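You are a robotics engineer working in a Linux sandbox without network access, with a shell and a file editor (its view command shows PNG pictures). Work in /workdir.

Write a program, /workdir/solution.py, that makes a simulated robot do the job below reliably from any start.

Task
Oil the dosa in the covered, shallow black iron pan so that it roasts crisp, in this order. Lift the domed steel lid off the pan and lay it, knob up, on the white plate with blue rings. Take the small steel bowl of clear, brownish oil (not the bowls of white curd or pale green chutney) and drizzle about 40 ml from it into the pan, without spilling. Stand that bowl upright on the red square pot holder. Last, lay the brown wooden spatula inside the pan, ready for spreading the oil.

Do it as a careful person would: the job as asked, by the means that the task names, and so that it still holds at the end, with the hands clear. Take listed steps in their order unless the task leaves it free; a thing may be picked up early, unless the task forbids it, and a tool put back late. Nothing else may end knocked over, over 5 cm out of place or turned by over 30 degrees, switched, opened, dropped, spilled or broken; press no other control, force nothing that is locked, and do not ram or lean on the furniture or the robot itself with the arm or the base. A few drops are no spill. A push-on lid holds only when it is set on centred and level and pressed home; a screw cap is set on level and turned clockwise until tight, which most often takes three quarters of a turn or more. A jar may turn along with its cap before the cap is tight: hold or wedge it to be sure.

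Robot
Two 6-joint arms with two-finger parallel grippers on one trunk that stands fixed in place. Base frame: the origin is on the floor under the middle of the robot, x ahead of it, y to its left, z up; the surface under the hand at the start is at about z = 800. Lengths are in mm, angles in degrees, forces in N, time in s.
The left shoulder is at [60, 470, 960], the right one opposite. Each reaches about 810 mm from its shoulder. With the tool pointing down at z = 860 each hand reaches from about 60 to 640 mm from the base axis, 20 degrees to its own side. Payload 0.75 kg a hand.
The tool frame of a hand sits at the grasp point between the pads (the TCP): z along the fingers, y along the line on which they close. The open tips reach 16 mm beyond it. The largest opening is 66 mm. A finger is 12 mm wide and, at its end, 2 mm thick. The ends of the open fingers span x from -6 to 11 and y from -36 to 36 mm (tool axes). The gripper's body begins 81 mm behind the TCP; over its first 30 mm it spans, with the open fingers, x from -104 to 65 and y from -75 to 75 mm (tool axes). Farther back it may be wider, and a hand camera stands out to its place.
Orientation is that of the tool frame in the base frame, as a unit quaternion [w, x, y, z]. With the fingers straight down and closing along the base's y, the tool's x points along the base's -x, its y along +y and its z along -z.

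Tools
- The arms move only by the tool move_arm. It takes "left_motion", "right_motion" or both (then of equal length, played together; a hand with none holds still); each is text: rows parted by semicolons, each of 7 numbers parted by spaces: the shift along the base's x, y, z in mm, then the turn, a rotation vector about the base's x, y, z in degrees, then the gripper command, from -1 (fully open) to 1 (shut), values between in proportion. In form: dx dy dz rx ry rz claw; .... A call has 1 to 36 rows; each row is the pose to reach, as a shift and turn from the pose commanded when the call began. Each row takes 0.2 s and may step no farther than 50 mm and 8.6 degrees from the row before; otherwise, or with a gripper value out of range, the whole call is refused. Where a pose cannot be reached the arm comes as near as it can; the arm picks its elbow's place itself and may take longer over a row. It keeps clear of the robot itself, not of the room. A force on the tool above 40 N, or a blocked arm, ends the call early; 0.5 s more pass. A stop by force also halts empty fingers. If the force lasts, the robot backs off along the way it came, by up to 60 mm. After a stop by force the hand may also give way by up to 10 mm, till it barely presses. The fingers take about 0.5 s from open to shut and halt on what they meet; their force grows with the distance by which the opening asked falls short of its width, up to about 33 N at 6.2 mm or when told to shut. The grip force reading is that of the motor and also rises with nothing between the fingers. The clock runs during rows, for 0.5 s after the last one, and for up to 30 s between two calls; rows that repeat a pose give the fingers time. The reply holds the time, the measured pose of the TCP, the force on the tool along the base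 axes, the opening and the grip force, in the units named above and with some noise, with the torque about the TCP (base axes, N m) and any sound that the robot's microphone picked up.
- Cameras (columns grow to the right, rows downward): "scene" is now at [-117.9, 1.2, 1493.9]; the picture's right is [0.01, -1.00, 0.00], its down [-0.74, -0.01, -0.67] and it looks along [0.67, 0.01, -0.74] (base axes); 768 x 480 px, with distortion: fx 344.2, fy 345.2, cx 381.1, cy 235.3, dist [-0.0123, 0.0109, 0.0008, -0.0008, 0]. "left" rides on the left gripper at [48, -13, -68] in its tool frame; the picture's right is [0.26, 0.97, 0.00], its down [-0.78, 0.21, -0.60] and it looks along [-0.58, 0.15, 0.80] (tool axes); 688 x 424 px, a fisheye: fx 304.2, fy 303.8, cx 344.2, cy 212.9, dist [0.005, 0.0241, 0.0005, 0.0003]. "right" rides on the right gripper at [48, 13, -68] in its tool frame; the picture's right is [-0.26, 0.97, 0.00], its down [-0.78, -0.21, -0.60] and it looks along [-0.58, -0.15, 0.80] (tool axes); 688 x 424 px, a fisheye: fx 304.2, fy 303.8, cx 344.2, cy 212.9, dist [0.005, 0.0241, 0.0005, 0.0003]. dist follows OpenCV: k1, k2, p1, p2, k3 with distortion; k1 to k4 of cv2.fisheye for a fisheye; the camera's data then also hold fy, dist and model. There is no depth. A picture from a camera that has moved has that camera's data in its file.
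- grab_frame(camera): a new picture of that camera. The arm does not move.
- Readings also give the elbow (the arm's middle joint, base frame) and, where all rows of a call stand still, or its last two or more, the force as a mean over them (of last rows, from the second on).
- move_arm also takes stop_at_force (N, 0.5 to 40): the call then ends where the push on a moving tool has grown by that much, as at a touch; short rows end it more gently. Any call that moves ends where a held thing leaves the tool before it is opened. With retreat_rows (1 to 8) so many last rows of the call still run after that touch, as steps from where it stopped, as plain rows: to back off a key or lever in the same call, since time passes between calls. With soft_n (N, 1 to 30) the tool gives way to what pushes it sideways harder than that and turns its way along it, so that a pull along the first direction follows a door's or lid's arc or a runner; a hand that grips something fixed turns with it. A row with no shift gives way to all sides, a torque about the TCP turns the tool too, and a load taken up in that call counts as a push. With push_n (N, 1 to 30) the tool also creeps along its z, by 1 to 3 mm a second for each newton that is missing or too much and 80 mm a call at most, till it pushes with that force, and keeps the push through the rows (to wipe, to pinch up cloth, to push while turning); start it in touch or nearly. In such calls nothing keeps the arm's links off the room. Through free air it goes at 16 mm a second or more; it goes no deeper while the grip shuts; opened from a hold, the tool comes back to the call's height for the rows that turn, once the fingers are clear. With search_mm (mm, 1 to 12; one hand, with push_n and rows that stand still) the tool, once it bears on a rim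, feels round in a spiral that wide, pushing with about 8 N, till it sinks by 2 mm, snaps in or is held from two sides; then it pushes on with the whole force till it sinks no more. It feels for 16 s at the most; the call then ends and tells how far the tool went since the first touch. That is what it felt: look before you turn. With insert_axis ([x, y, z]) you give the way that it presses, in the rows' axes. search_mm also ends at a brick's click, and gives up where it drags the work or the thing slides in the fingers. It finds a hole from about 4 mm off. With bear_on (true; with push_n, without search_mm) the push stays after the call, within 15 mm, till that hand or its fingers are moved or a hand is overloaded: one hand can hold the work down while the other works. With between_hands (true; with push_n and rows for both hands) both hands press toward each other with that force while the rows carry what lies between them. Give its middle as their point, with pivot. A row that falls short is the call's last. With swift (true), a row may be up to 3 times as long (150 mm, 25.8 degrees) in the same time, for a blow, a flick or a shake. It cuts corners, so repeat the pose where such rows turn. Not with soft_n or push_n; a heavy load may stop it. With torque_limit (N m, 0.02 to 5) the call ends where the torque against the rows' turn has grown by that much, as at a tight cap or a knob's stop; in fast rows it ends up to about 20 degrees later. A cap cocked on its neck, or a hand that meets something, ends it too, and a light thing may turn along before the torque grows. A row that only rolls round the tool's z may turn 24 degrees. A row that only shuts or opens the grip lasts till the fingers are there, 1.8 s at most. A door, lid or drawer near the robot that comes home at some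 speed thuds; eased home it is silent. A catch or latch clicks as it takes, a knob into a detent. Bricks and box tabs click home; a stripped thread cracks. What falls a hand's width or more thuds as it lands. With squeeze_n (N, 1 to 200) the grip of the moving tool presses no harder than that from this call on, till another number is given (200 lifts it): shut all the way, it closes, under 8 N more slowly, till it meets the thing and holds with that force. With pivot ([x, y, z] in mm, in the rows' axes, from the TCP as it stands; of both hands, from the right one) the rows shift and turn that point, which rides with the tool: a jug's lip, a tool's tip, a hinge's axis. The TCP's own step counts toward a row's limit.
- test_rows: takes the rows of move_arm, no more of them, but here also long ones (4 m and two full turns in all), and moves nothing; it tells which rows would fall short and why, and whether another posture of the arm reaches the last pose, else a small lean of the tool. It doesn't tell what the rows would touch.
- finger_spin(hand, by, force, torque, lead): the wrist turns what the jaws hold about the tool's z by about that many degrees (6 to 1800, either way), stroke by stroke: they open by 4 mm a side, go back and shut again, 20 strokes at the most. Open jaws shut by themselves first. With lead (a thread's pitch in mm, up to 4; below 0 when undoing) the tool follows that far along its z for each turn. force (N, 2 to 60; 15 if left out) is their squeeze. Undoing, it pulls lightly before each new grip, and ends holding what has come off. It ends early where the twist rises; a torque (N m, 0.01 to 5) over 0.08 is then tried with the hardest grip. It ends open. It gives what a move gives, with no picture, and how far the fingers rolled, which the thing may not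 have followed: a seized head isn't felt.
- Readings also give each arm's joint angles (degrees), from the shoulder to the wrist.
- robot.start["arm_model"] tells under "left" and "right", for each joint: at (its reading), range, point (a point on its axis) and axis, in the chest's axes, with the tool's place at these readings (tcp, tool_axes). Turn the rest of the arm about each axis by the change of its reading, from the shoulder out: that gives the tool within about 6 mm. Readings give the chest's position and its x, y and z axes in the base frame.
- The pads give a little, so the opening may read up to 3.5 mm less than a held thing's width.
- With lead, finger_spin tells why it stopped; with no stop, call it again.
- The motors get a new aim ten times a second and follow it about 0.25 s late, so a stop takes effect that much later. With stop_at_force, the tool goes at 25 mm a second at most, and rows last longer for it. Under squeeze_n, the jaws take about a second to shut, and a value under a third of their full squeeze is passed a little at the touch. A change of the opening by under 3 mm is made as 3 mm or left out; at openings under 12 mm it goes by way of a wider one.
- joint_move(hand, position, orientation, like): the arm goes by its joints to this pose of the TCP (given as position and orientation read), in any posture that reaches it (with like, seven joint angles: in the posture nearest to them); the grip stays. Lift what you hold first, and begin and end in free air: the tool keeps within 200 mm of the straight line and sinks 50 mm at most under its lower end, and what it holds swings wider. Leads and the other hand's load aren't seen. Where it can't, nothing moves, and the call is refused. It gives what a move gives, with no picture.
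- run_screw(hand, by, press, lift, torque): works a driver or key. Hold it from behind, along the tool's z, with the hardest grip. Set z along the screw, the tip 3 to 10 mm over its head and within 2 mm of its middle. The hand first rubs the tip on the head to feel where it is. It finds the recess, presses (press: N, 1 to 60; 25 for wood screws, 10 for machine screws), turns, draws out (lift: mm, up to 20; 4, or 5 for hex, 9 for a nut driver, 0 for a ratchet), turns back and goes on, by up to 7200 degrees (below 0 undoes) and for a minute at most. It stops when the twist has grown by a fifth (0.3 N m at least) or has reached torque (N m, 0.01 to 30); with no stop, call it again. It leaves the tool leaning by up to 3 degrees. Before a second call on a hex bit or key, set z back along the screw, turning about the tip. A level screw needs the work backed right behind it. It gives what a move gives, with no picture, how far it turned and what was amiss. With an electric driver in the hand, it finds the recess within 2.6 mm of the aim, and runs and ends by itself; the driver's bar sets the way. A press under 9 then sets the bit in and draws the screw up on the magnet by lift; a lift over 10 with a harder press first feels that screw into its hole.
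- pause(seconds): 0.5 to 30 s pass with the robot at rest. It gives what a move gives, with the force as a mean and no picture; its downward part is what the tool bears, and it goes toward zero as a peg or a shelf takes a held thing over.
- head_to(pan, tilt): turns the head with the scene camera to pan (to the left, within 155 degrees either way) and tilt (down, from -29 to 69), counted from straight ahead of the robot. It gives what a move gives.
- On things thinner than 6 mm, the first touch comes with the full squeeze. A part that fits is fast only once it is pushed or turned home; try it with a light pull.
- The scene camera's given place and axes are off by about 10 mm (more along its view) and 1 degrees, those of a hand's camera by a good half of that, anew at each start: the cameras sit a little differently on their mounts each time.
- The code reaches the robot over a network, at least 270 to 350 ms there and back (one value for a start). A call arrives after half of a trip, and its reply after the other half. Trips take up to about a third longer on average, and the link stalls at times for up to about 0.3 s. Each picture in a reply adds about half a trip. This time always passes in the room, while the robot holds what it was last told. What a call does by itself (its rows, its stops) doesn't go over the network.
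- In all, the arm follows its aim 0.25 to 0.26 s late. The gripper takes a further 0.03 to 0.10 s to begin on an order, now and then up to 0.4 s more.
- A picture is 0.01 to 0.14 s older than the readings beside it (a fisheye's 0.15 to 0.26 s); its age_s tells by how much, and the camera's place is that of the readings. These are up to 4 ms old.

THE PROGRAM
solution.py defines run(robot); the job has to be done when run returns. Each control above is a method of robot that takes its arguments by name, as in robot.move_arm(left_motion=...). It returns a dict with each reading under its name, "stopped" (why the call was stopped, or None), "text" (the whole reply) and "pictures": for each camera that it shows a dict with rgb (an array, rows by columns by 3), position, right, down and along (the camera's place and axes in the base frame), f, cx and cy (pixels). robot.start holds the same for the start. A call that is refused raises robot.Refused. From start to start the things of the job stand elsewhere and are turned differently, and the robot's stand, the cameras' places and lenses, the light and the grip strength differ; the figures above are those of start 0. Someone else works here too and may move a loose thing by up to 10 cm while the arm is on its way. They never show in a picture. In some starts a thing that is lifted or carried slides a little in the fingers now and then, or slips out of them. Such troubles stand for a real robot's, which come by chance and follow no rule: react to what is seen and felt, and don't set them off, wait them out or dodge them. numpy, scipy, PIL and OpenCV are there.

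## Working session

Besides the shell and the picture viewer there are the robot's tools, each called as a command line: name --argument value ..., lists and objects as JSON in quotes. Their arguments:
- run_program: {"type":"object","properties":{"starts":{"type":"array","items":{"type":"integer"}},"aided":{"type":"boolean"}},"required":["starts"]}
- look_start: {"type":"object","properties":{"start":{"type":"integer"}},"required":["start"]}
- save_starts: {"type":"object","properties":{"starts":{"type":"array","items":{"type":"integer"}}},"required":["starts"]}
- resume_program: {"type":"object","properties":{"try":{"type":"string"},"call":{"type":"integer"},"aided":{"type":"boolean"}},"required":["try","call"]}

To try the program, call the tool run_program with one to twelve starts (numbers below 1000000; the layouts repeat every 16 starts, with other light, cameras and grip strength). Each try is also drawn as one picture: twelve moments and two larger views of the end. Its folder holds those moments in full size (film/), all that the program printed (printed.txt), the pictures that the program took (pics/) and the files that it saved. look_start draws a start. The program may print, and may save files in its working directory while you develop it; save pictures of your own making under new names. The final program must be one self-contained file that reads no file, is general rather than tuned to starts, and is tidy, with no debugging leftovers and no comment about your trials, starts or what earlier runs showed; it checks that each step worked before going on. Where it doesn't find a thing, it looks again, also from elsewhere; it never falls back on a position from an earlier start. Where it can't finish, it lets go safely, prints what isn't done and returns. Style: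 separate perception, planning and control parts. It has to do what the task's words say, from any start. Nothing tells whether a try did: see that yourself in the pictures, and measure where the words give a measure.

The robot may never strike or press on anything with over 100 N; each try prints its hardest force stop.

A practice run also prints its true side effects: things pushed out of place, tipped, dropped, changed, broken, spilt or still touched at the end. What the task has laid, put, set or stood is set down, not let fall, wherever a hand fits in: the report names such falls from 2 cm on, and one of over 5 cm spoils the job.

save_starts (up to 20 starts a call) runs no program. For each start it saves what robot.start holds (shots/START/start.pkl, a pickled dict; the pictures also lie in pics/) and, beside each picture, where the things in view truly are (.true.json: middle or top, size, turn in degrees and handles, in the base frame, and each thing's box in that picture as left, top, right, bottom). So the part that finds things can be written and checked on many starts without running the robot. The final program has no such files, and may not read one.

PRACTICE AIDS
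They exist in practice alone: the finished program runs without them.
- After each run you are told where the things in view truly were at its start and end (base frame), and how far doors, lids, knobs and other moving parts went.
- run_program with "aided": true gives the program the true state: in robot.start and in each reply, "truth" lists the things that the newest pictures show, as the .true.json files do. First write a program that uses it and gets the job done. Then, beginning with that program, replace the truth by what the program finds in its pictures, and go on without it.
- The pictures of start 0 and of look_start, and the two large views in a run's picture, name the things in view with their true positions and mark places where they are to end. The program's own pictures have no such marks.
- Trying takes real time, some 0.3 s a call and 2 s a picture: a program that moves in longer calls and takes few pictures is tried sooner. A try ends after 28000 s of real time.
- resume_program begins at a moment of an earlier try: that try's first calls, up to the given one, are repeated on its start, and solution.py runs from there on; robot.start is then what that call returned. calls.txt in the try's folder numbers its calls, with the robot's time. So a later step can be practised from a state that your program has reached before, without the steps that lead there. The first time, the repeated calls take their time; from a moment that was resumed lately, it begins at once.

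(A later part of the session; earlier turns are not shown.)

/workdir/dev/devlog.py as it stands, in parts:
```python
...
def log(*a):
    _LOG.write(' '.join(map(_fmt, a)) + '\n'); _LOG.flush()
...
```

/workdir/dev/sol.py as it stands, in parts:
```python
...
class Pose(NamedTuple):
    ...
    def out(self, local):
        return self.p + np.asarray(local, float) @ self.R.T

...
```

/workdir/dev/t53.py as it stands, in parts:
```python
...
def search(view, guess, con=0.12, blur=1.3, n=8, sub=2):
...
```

```bash
cd /workdir; cat > dev/t117.py <<'E'
import glob,re,numpy as np
rows=[]
for f in sorted(glob.glob('runs/01[5-9]*/log.txt')+glob.glob('runs/02*/log.txt')+glob.glob('runs/03*/log.txt')):
    L=open(f).read().split('\n'); z=w=None; g=None; cz=None; hist=[]; out=[]; prevw=66
    def flush():
        if out: print(f[5:-8].replace('_start',' '), 'w', *hist, '|', *out)
    for l in L:
        m=re.search(r'#(\d+) move r \d+ t \S+ \[(.*?)\] hd \S+ lean (\S+) yz (\S+) .* w (\S+)',l)
        if m:
            z=float(m.group(2).split(',')[2]); w=float(m.group(5)); yz=float(m.group(4))
            if prevw>25 and 3<w<10 and cz: g=(z,cz); hist=[]; out=[]
            if g and (w>12 or w<1): flush(); g=None; out=[]
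            if g and (not hist or abs(hist[-1]-w)>0.45): hist.append(w)
            prevw=w
        m=re.search(r"pic (\w+) \('steel oil', \[(.*?)\], (\S+?)\)",l)
        if m:
            c=float(m.group(2).split(',')[2]); t=float(m.group(3)) if m.group(3)!='None' else 0
            if not g: cz=c
            elif m.group(1)=='scene' and abs(yz)<16:
                low=(z-g[0])-(c-g[1])+40*np.sin(np.radians(t))
                s='(w%.1f t%.0f low%.0f)'%(w,t,low)
                if not out or abs(float(out[-1].split('low')[1][:-1])-low)>2.5: out.append(s)
    flush()
E
python3 dev/t117.py | cut -c1-170
```

```text
015 18 w 8.2 6.8 4.6 | (w4.6 t8 low9) (w4.6 t2 low1)
015 18 w 8.0 6.5 | (w6.5 t4 low2)
015 18 w 8.0 6.5 | (w6.5 t4 low2)
015 18 w 7.8 4.4 3.8 4.4 | (w4.4 t8 low5) (w4.0 t12 low9)
015 18 w 6.8 4.6 | (w4.6 t7 low3)
015 24 w 7.5 5.9 5.3 | (w5.7 t2 low-1) (w5.5 t3 low3)
016 23 w 7.3 5.4 4.9 | (w5.4 t0 low0) (w4.9 t3 low3)
016 24 w 7.7 6.6 5.9 | (w6.4 t2 low-2) (w6.4 t2 low-5) (w6.4 t3 low-2) (w6.2 t3 low1)
017 16 w 6.2 4.8 | (w4.8 t5 low2) (w4.8 t2 low-1)
017 19 w 6.2 4.5 | (w4.3 t1 low-3) (w4.3 t2 low-8) (w4.3 t5 low-2) (w4.3 t4 low-5) (w4.2 t4 low-1)
017 26 w 7.8 6.3 5.7 5.1 4.6 | (w5.7 t2 low1) (w5.1 t3 low4) (w4.6 t5 low-1)
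018 24 w 7.5 6.2 5.7 5.1 | (w5.9 t2 low-0)
019 16 w 7.3 4.9 4.1 | (w4.5 t3 low5) (w4.5 t4 low1) (w3.9 t1 low7)
019 26 w 7.8 6.5 5.9 5.3 | (w6.3 t1 low-0)
024 48 w 7.7 6.3 4.9 4.2 3.5 | (w4.2 t10 low10) (w3.8 t1 low4) (w3.5 t3 low7) (w3.5 t3 low1)
024 51 w 7.9 6.5 5.0 | (w5.0 t5 low4) (w5.0 t0 low-0)
024 55 w 7.3 5.5 4.8 | (w5.1 t1 low1) (w4.4 t5 low4)
024 56 w 7.4 6.0 | (w6.0 t2 low-2) (w5.8 t2 low1) (w5.6 t2 low-2)
024 58 w 7.6 6.4 5.9 | (w6.2 t1 low-0) (w5.6 t3 low9)
024 59 w 5.7 4.2 3.4 | (w3.8 t6 low2) (w3.8 t1 low-1) (w3.8 t4 low-4) (w3.8 t4 low-1)
031 1004 w 7.8 6.7 | (w6.7 t4 low-3) (w6.7 t2 low0) (w6.3 t2 low-4)
031 1007 w 7.8 6.5 6.0 5.5 | (w6.2 t3 low-0) (w6.0 t1 low3) (w5.5 t2 low6) (w5.2 t10 low-3)
031 1008 w 7.8 6.6 5.9 5.1 | (w6.2 t2 low4) (w5.9 t1 low7) (w5.1 t4 low1)
031 1015 w 8.1 6.7 5.9 | (w6.7 t2 low1) (w6.3 t2 low4)
031 1017 w 8.0 6.7 4.8 | (w4.8 t9 low5) (w4.8 t1 low-0) (w4.8 t0 low3)
031 1026 w 7.4 5.9 5.3 4.7 | (w5.6 t3 low1) (w5.3 t1 low4)
033 2001 w 8.1 6.9 4.2 3.6 | (w4.2 t7 low12)
033 2005 w 7.7 6.4 | (w6.4 t3 low0) (w6.2 t1 low3)
033 2009 w 7.2 5.6 4.4 3.6 | (w4.4 t4 low3) (w4.4 t0 low-1) (w3.6 t4 low6)
034 2000 w 7.2 6.1 5.3 3.8 3.0 | (w5.7 t2 low3) (w5.7 t0 low6)
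034 2001 w 7.8 6.6 4.8 | (w6.6 t4 low-0) (w6.6 t2 low3) (w4.8 t11 low7)
035 2000 w 6.8 6.1 | (w6.1 t2 low1) (w6.1 t1 low5)
035 2000 w 6.5 4.6 | (w4.6 t3 low3)
035 2001 w 6.6 5.1 4.2 | (w5.1 t4 low1)
035 2005 w 6.6 4.6 | (w4.5 t4 low2) (w4.5 t1 low5)
035 2005 w 6.7 4.6 | (w4.6 t6 low1)
036 2000 w 6.1 | (w6.1 t10 low-2)
036 2001 w 6.3 5.1 | (w5.1 t2 low1) (w4.8 t2 low4)
036 2001 w 7.2 6.0 4.5 5.1 | (w4.5 t11 low26)
036 2001 w 5.7 4.5 | (w4.5 t2 low1)
037 2000 w 6.1 4.6 | (w4.6 t2 low2) (w4.6 t0 low5)
037 2000 w 6.1 4.6 | (w4.6 t4 low1)
037 2012 w 6.2 5.3 4.8 | (w5.3 t3 low0) (w4.8 t4 low3)
038 2012 w 5.9 5.0 | (w5.0 t3 low1)
038 2012 w 7.0 6.2 5.0 | (w5.9 t3 low-1)
038 2014 w 7.6 6.5 | (w6.5 t3 low0) (w6.1 t2 low4)
038 2014 w 7.6 6.3 | (w6.1 t2 low-1)
038 2026 w 6.1 4.9 | (w4.9 t4 low-2) (w4.9 t1 low-5)
039 2018 w 6.5 5.6 | (w5.6 t4 low-1) (w5.6 t1 low-4) (w5.4 t1 low-1) (w5.4 t1 low2)
039 2018 w 7.7 5.4 4.1 4.6 5.1 | (w4.1 t7 low23) (w4.1 t9 low27) (w4.1 t8 low24) (w3.9 t9 low27) (w4.1 t7 low24) (w3.9 t8 low27)
039 2018 w 6.1 4.9 | (w4.8 t3 low8)
039 2026 w 7.5 5.8 | (w5.8 t5 low1) (w5.8 t1 low-4) (w5.5 t1 low0)
039 2026 w 9.3 6.7 | (w6.7 t4 low0)
```

```bash
cd /workdir && ls && md5sum solution.py dev/final_a.py && wc -l src/*.py
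```

```text
__pycache__
dev
pics
runs
shots
solution.py
src
start0
01e8ad1ba5548e9f1efbe13dd3d2eea0  solution.py
85b77a6995551ad93dd903d4cf4d3bb5  dev/final_a.py
  197 src/1_geometry.py
  160 src/2a_fit.py
  283 src/2b_things.py
  124 src/2c_oil.py
   78 src/3a_arm.py
  210 src/3b_poses.py
  266 src/4_control.py
  475 src/5_job.py
 1793 total
```

```bash
cd /workdir && cat src/5_job.py
```

```text
# --------------------------------------------------------------------------------------
# Control: the steps of the job
# --------------------------------------------------------------------------------------
class Job:
    """Each step can be begun again from whatever state a trouble has left."""

    def __init__(self, robot):
        self.body = Body(robot)
        self.left, self.right = self.body.left, self.body.right
        self.plate = self.pan = self.holder = None
        self.dose = Dose()
        self.gauged = None  # the bowl's pose in the right tool's frame, as the left camera saw it
        self.mishaps = (Trouble, robot.Refused, ValueError)  # the last from a fit that breaks down

    # Looking ---------------------------------------------------------------------------
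    def rest(self, hand):
        """Lifts an empty hand clear of everything and takes it out of the head's view."""
        if np.linalg.norm(hand.pose.p - rest_pose(hand).p) > 40:
            if hand.pose.p[2] < 920:
                hand.reach(hand.pose.shifted(50 * UP), GENTLE, within=12, tries=2)
                hand.draw_in()
            hand.claw = -1.0
            hand.move(rest_pose(hand))

    def wake(self):
        """Finds out how each camera sits."""
        for hand in (self.left, self.right):
            self.rest(hand)
            best = 0.6
            for pose in wall_poses(hand):
                hand.move(pose)
                mount, support = measure_mount(hand.picture(), hand.name, hand.opening)
                log("mount", hand.name, mount.p - STATED_MOUNT[hand.name].p, support)  #DEV
                if support > best:
                    hand.mount, best = mount, support
                if best > 0.92:
                    break
            self.rest(hand)
        self.body.head_ahead += nearer_than_stated(self.body.look())
        log("head ahead", self.body.head_ahead)  #DEV

    def outlooks(self):
        """Views of the counter, from the head first and then from each free hand."""
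        free = [hand for hand in (self.right, self.left) if not hand.load]
        for hand in free:
            self.rest(hand)
        for pan in (0, -20, 20):
            yield self.body.look(pan)
        if len(free) == 2:
            for hand in free:
                for pose in search_poses(hand):
                    hand.move(pose)
                    yield hand.look()
                self.rest(hand)

    def locate(self, thing):
        for view in self.outlooks():
            found = find(view, thing)
            if found:
                log("located", thing.name, found)  #DEV
                return found
        raise Trouble(f"the {thing.name} was not found")

    def dropped(self, hand, *looks):
        """A thing, by the first of its looks that fits, near where it left a hand's fingers."""
        parted = hand.parted.get(looks[0].name)
        for view in islice(self.outlooks(), 3 if parted else 0):
            for thing in looks:
                found = find(view, thing, parted.p - hand.offset, (70, 70), heading_of(parted.R[:, 0]))
                if found:
                    log("dropped", thing.name, found)  #DEV
                    return found._replace(thing=looks[-1])
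        return None

    def sight(self, hand, thing, near, reach, yaw=None):
        """Finds a level thing in a hand's picture, and the hand's own tilt by it."""
        found = find(hand.look(), thing, near, (reach, reach), yaw)
        log("sighted", thing.name, found)  #DEV
        if not found:
            raise Trouble(f"the {thing.name} is not where it was seen")
        return hand.level_by(found)

    def followed(self, found, view=None):
        """A thing at its new place, if the head sees past the arms that it has been moved."""
        view = (view or self.body.look()).without(*self.left.bulk(), *self.right.bulk())
        seen = find(view, found.thing.known(), found.centre, (125, 125))
        log("followed", found.thing.name, seen)  #DEV
        if not seen:
            return found
        in_sight = view.shows(view.project(seen.pose.out(seen.thing.outline))).mean()
        return seen if apart(seen.centre, found.centre) > (10 if in_sight > 0.7 else 22) else found

    def bring(self, hand, target, route_to, pace, looks=None):
        """Carries a load over a target. The head then checks where the target lies and, given the
        load's looks in the hand, where that is; the hand follows till both agree."""
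        for _ in range(5):
            goal = target.centre + hand.offset
            route = list(route_to(goal))
            hand.convey(route + route[-1:], pace)
            view, load = self.body.look(), hand.load_pose.p
            near = load - hand.offset
            seen = looks and find(view, looks._replace(height=near[2]), near, (70, 70))
            log("in hand", seen, load, hand.offset)  #DEV
            if seen:
                hand.match(seen.centre, load, 50)
            target = self.followed(target, view)
            if apart(goal, target.centre + hand.offset) < 6:
                return target
        raise Trouble(f"the {target.thing.name} does not stay in its place")

    def home_in(self, hand, found, grip_of, back, up, tilt, reach=(24, 16)):
        """Hovers off a thing till the hand's camera finds it where it was expected."""
        follow = follow_loose_bowl if found.thing is LOOSE_BOWL else follow_up
        for _ in range(4):
            hand.reach(standing_off(grip_of(found), back, up), STEADY, within=4, tries=2)
            seen = follow(hand.look(), found.thing, found, reach, tilt)
            log("homing", found.thing.name, seen)  #DEV
            settled = np.linalg.norm(seen.centre - found.centre) < 10
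            if settled and seen.support > 0.55:
                return seen if seen.support > 0.7 else found
            if seen.support < 0.65:
                break
            found = seen._replace(axis=found.axis)
        raise Trouble(f"the {found.thing.name} is not where it was seen")

    def lies_on(self, hand, thing, target, within):
        """Whether the head sees a thing on the middle of a target. If it is off, the hand that
        laid it there learns by how much."""
        view = next(self.outlooks())
        found = find(view, thing, target.centre, (125, 125))
        if not found:
            return False
        target = self.followed(target, view.without(found.pose.out(thing.bulk)))
        log("lies", thing.name, found, apart(found.centre, target.centre))  #DEV
        if apart(found.centre, target.centre) > within and thing.name in hand.parted:
            hand.match(found.centre, hand.parted[thing.name].p)
        return apart(found.centre, target.centre) <= within

    def set_down(self, hand, rise):
        """Sets the load down on something that is about rise higher than its usual ground."""
        if not hand.lower(hand.load_pose.p[2] - hand.offset[2] - hand.load.height - rise, 36):
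            raise Trouble(f"the {hand.load.name} met nothing as it went down")
        hand.release()
        self.rest(hand)

    # The lid ---------------------------------------------------------------------------
    def take_lid(self):
        hand = self.left
        seen = self.dropped(hand, KNOB) or self.locate(LID)
        knob = Found(hand.level(seen.centre + hand.offset, KNOB.height), UP, 0.0, thing=KNOB)
        hand.move(standing_off(knob_grip(hand, knob.centre), 50, 120))
        view = hand.look()
        lid = find(view, LID, knob.centre, (130, 130)) if seen.thing is LID else None
        log("sighted lid", lid)  #DEV
        tilt = 0.7 if lid else 4.0
        if lid:
            lid = hand.level_by(lid)
            knob = lid._replace(centre=lid.centre + KNOB_RISE * lid.axis, thing=KNOB)
        else:
            knob = follow_up(view, KNOB, knob, (45, 25), tilt)
        knob = self.home_in(hand, knob, lambda found: knob_grip(hand, found.centre), 0, 38, tilt)
        if KNOB.name not in hand.parted:
            hand.match(self.followed(seen).centre, knob.centre)
            self.right.offset[:2] = hand.offset[:2]  # the head's share of it holds for both
            hand.offset[2] = knob.centre[2] - KNOB.height
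        hand.reach(knob_grip(hand, knob.centre), GENTLE)
        hand.grasp(KNOB, knob._replace(centre=hand.pose.p + UP).pose, 22, 40)
        if not lid:
            hand.move(hand.pose.shifted(out_from_under(knob, self.plate.centre + hand.offset)), GENTLE)
        hand.carry(upright(hand.level(hand.load_pose.p, KNOB.height + LID_LIFT), 0), GENTLE)

    def lay_lid(self):
        hand = self.left
        if not hand.load:
            self.plate = self.followed(self.plate) if self.plate else self.locate(PLATE)
            self.take_lid()

        def route_to(plate):
            for point in spaced([hand.load_pose.p, plate], 50):
                yield upright(hand.level(point, KNOB.height + LID_LIFT), 0)

        self.plate = self.bring(hand, self.plate, route_to, STEADY)
        self.set_down(hand, -2)

    def lid_is_laid(self):
        return self.lies_on(self.left, KNOB, self.plate, 22)

    # The oil ---------------------------------------------------------------------------
    def sight_bowl_again(self):
        """The bowl where it left the fingers, or else where the head finds it."""
        hand, pan = self.right, self.pan.centre + self.right.offset
        for near in (hand.parted[BOWL.name].p, None):
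            near = self.locate(BOWL).centre + hand.offset if near is None else near
            near = hand.level(near, ground_under(near + circle(35), pan).max() + BOWL_DEPTH)
            hand.move(bowl_overlook(near))
            bowl = follow_loose_bowl(hand.look(), LOOSE_BOWL, Found(near, UP, 0.0), (54, 28))
            log("sighted oil bowl", bowl)  #DEV
            if bowl.support > 0.68:
                return hand.level_by(bowl)
        raise Trouble("the oil bowl is not where it was seen")

    def grasp_bowl(self):
        hand = self.right
        if BOWL.name in hand.parted:
            seen, bowl = None, self.sight_bowl_again()
        else:
            seen = self.locate(BOWL)
            near = at_height(seen.centre + hand.offset, BOWL.height)
            hand.move(bowl_overlook(near))
            bowl = self.sight(hand, BOWL, near, 160)
        hand.set_opening(BOWL_OPENING)

        def grip_of(found):
            return bowl_grip(hand, found)

        bowl = hand.level_by(self.home_in(hand, bowl, grip_of, 45, 75, 2, (48, 28)))
        if seen:
            hand.match(seen.centre, bowl.centre, 40)
        bowl = self.home_in(hand, bowl, grip_of, 10, 36, 1, (6, 6))
        if seen:
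            hand.offset[2] = bowl.centre[2] - BOWL.height
        grip = grip_of(bowl)
        hand.set_opening(BOWL_OPENING - 10)  # the stove leaves the outer finger little room
        hand.reach(standing_off(grip, 0, 22), GENTLE, within=3, above=9)
        hand.reach(grip, GENTLE, within=3, tries=3, above=9)
        hand.grasp(BOWL, bowl._replace(yaw=heading_of_tool(grip)).pose, 3.3, 12)
        hand.held = hand.held.turned(BOWL_SAG * hand.held.R[:, 0], np.zeros(3))
        return bowl.centre

    def take_bowl(self):
        """A bowl that stands too far out for a deep grip is first set down nearer. From there it
        has less room before the spoon, so it is lifted higher."""
        hand = self.right
        for may_shift in (True, False):
            lift = 24 if BOWL.name in hand.parted else 14
            rim = self.grasp_bowl()
            shallow = lean_of(hand.pose) > BOWL_LEAN + 5
            heading = bowl_heading(hand, rim)
            hand.carry(upright(rim + lift * UP, heading), GENTLE, tries=4)
            hand.draw_in()
            if not (shallow and may_shift):
                hand.convey([upright(at_height(hand.load_pose.p, rim[2] + 26), heading)], GENTLE)
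                break
            hand.convey((upright(at_height(point, rim[2] + 14), heading)
                         for point in spaced([hand.load_pose.p, rim - [46, 12, 0]], 18)), GENTLE)
            self.set_down(hand, 0)

    def gauge(self, place, askew):
        """The depth of the oil in the held bowl, once two looks agree on it. Between them the bowl
        is set upright, if it leans more than askew, and rocked so that it settles in the fingers."""
        hand, depths = self.right, []
        for _ in range(6):
            view, pose = self.left.look(), hand.load_pose
            bowl = find_held_bowl(view, pose, 39)
            oil = find_oil(view, bowl)
            log("gauge", bowl, "off", bowl.centre - pose.p, "read", pose.R[:2, 2] * 57.3, "depth", oil.depth, oil.up[:2] * 57.3, oil.tinge)  #DEV
            if bowl.support < HELD_BOWL_SUPPORT or oil.tinge < 0.02:
                self.left.move(self.left.pose.shifted(12 * UP), GENTLE)
                continue
            depths.append(oil.depth)
            self.gauged = hand.pose.inverse().then(bowl.pose)
            axis = swing(oil.up, UP) @ bowl.axis
            if angle_between(axis, pose.R[:, 2]) > askew:
                hand.held = hand.pose.inverse().then(Pose(pose.p, swing(pose.R[:, 2], axis) @ pose.R))
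                askew = 4
            elif len(depths) > 1 and abs(depths[-1] - depths[-2]) < 0.5:
                return float(np.mean(depths[-2:]))
            hand.convey([tipped(place, 6), place.shifted(3 * UP), place], GENTLE)
            self.body.call("pause", seconds=1.5)
        if not depths:
            raise Trouble("the oil in the bowl cannot be seen")
        return float(np.median(depths))

    def bowl_has_slid(self):
        """Whether the bowl has turned in the fingers since it was gauged."""
        pose = self.right.pose.then(self.gauged)
        bowl = find_held_bowl(self.left.look(), pose, 15)
        log("slid?", bowl, bowl.centre - pose.p, angle_between(bowl.axis, pose.R[:, 2]))  #DEV
        return bowl.support >= HELD_BOWL_SUPPORT and angle_between(bowl.axis, pose.R[:, 2]) > 5.5

    def level_and_gauge(self, place):
        self.right.convey([place.shifted(5 * UP), place], (8, 3))
        self.body.call("pause", seconds=2)
        return self.gauge(place, 4)

    def drizzle(self, place, angle):
        """Tips the bowl slowly the last of the way, lets the oil run and gauges what has gone."""
        hand = self.right
        hand.convey([tipped(place, angle - 1.5), tipped(place, angle)], CREEP)
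        self.body.call("pause", seconds=4)
        farthest, before = hand.pose, angle_between(hand.load_pose.R[:, 2], UP)
        depth = self.level_and_gauge(place)
        reached = angle_between(farthest.then(hand.held).R[:, 2], UP)
        self.dose.note(depth, reached, abs(reached - before))
        log("POUR asked", angle, "reached", before, reached, "poured", self.dose.poured, "bias", self.dose.bias)  #DEV

    def hold_over_pan(self):
        """Takes the bowl to where it pours, and the left hand to where it sees into it."""
        hand = self.right
        self.rest(self.left)
        self.pan = self.bring(hand, self.pan, lambda pan: bowl_route(
            hand, hand.load_pose.p, pouring_place(hand, pan).p, pan, 26), GENTLE)
        place = pouring_place(hand, self.pan.centre + hand.offset)
        self.left.reach(watch_pose(self.left, place), STEADY, within=8, tries=2)
        return place

    def pour_oil(self):
        """Pours in helpings. A bowl that slides as it is tipped would give too much, so it is
        looked at before the oil reaches its lip."""
        if not self.right.load:
            self.holder = self.holder or self.locate(HOLDER)
            self.pan = self.followed(self.pan) if self.pan else self.locate(DOSA)
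            self.take_bowl()
        place = self.hold_over_pan()
        self.dose.begin(self.gauge(place, 2))
        slid = False
        for _ in range(8):
            if self.dose.complete:
                break
            if self.followed(self.pan) is not self.pan:
                place = self.hold_over_pan()
            angle = self.dose.next_angle()
            self.right.convey([tipped(place, angle - 7)], (6, 2))
            slid = not slid and self.bowl_has_slid()
            if slid:
                print("The bowl has slid in the fingers; gauging it anew.")
                self.dose.begin(self.level_and_gauge(place))
            else:
                self.drizzle(place, angle)
        self.rest(self.left)

    def oil_is_poured(self):
        return self.dose.complete

    def stand_bowl(self):
        hand = self.right
        self.holder = self.followed(self.holder)
        if not hand.load:
            self.take_bowl()
        self.holder = self.bring(hand, self.holder, lambda holder: bowl_route(
            hand, hand.load_pose.p, holder, self.pan.centre + hand.offset, 37), GENTLE, HELD_BOWL)
        self.set_down(hand, HOLDER_THICKNESS)

    def bowl_stands(self):
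        return self.lies_on(self.right, STANDING_BOWL, self.holder, 28)

    # The spatula -----------------------------------------------------------------------
    def over_spatula(self, spatula):
        return spatula_grip(self.right, spatula._replace(axis=UP), self.pan.centre)

    def close_on_spatula(self, seen):
        """The spatula on the counter as the right hand sees it from close above."""
        hand = self.right
        near = seen._replace(centre=seen.centre + hand.offset)
        hand.move(standing_off(self.over_spatula(near), 100, 170))
        spatula = self.sight(hand, SPATULA, near.centre, 130)
        hand.set_opening(SPATULA_OPENING)
        spatula = self.home_in(hand, spatula, self.over_spatula, 45, 70, 1)
        spatula = self.home_in(hand, spatula, self.over_spatula, 0, 32, 1, (12, 8))
        hand.match(seen.centre, spatula.centre, 45)
        return spatula._replace(axis=UP)

    def close_on_handle(self, seen):
        """The same for a spatula that may lie aslant. Its handle only tells where it lies sideways."""
        hand = self.right
        spatula = at_rest(seen, self.pan.centre, self.body.eye)
        spatula = spatula._replace(centre=spatula.centre + hand.offset)
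        hand.move(standing_off(self.over_spatula(spatula), 45, 130))
        hand.set_opening(SPATULA_OPENING)
        for back, up, reach in ((30, 80, 28), (0, 45, 12)):
            hand.reach(standing_off(self.over_spatula(spatula), back, up), STEADY, within=4, tries=2)
            view = hand.look()
            fit = max((follow_up(view, HANDLE, spatula._replace(yaw=spatula.yaw + off), (reach, 10), 2)
                       for off in (-6, 0, 6)), key=lambda found: found.support)
            log("handle", spatula, fit)  #DEV
            if fit.support < HANDLE.least_support:
                raise Trouble("the spatula is not where it was seen")
            aside = toward(fit.yaw + 90)
            shift = aside * ((fit.centre - spatula.centre) @ aside)
            spatula = spatula._replace(centre=spatula.centre + shift, yaw=fit.yaw)
        return spatula

    def take_spatula(self):
        """The fingers feel for the ground under it, which tells its height best."""
        hand = self.right
        fallen = self.dropped(hand, SPATULA, LAID_SPATULA, HANDLE)
        spatula = self.close_on_handle(fallen) if fallen else self.close_on_spatula(self.locate(SPATULA))
        grip = spatula_grip(hand, spatula, self.pan.centre)
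        hand.reach(standing_off(grip, 0, 14), GENTLE)
        if hand.lower(hand.pose.p[2] - grip.p[2], 6 if fallen else 16):
            hand.rise(2.0)
            spatula = spatula._replace(centre=spatula.centre + (hand.pose.p - grip.p) * UP)
        across = hand.pose.R[:, 1]
        centred = spatula.pose.shifted(across * ((hand.pose.p - spatula.centre) @ across))
        hand.grasp(SPATULA, centred, 6, 26)
        lifted = upright(hand.level(hand.load_pose.p, SPATULA.height + 42), spatula.yaw)
        hand.convey([lifted] * 2, GENTLE)

    def lay_spatula(self):
        hand = self.right
        if not hand.load:
            self.pan = self.followed(self.pan)
            self.take_spatula()
        self.pan = self.bring(hand, self.pan, lambda pan: spatula_route(
            hand, pan, self.holder.centre + hand.offset), STEADY, HELD_SPATULA)
        hand.carry(upright(hand.level(self.pan.centre + hand.offset, LAID_SPATULA.height + 3),
                           heading_of(hand.load_pose.R[:, 0])), GENTLE)
        hand.release()
        self.rest(hand)

    def spatula_is_laid(self):
        return self.lies_on(self.right, LAID_SPATULA, self.pan, 26)

    # Troubles --------------------------------------------------------------------------
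    def secure(self, hand, keep_hold):
        """Levels a load and sets it down unless it is firmly held; takes a free hand out of the way."""
        if not hand.load:
            return self.rest(hand)
        place = upright(hand.load_pose.p, heading_of(hand.load_pose.R[:, 0]))
        if angle_between(hand.load_pose.R[:, 2], UP) > 5:
            hand.carry(place, (8, 3))
        if keep_hold and hand.firm:
            return None
        if hand.load is BOWL:
            spot = level_spot(place.p, self.pan.centre + hand.offset, self.holder.centre + hand.offset)
            hand.convey((place._replace(p=point) for point in spaced([place.p, spot], 30)), GENTLE)
        return self.set_down(hand, HOLDER_THICKNESS)

    def recover(self, keep_hold=True):
        for hand in (self.right, self.left):
            for _ in range(3):
                try:
                    self.secure(hand, keep_hold)
                    break
                except self.mishaps as trouble:
                    print(f"While clearing up: {trouble}.")

    def give_up(self):
        """Lets go of everything; the bowl goes to the pot holder if it can."""
        self.recover()
        if self.right.load is BOWL:
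            self.attempt(self.stand_bowl, self.bowl_stands, tries=1)
        self.recover(keep_hold=False)

    def attempt(self, do, holds, tries=6):
        for _ in range(tries):
            try:
                do()
                if holds():
                    return True
                print("The step did not hold; doing it again.")
            except self.mishaps as trouble:
                print(f"Trouble: {trouble}.")
                log("TROUBLE", trouble)  #DEV
                self.recover()
        return False


def run(robot):
    job = Job(robot)
    steps = [("lay the lid on the plate", job.lay_lid, job.lid_is_laid),
             ("pour the oil into the pan", job.pour_oil, job.oil_is_poured),
             ("stand the bowl on the pot holder", job.stand_bowl, job.bowl_stands),
             ("lay the spatula in the pan", job.lay_spatula, job.spatula_is_laid)]
    job.attempt(job.wake, lambda: True)
    for k, (_, do, holds) in enumerate(steps):
        if not job.attempt(do, holds):
            job.give_up()
            print("Not done:", "; ".join(step[0] for step in steps[k:]))
            return
    undone = [name for name, _, holds in steps if not holds()]
    if undone:
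        print("No longer seen to hold:", "; ".join(undone))
    else:
        print(f"Done, with about {job.dose.poured:.0f} ml of oil in the pan.")
```

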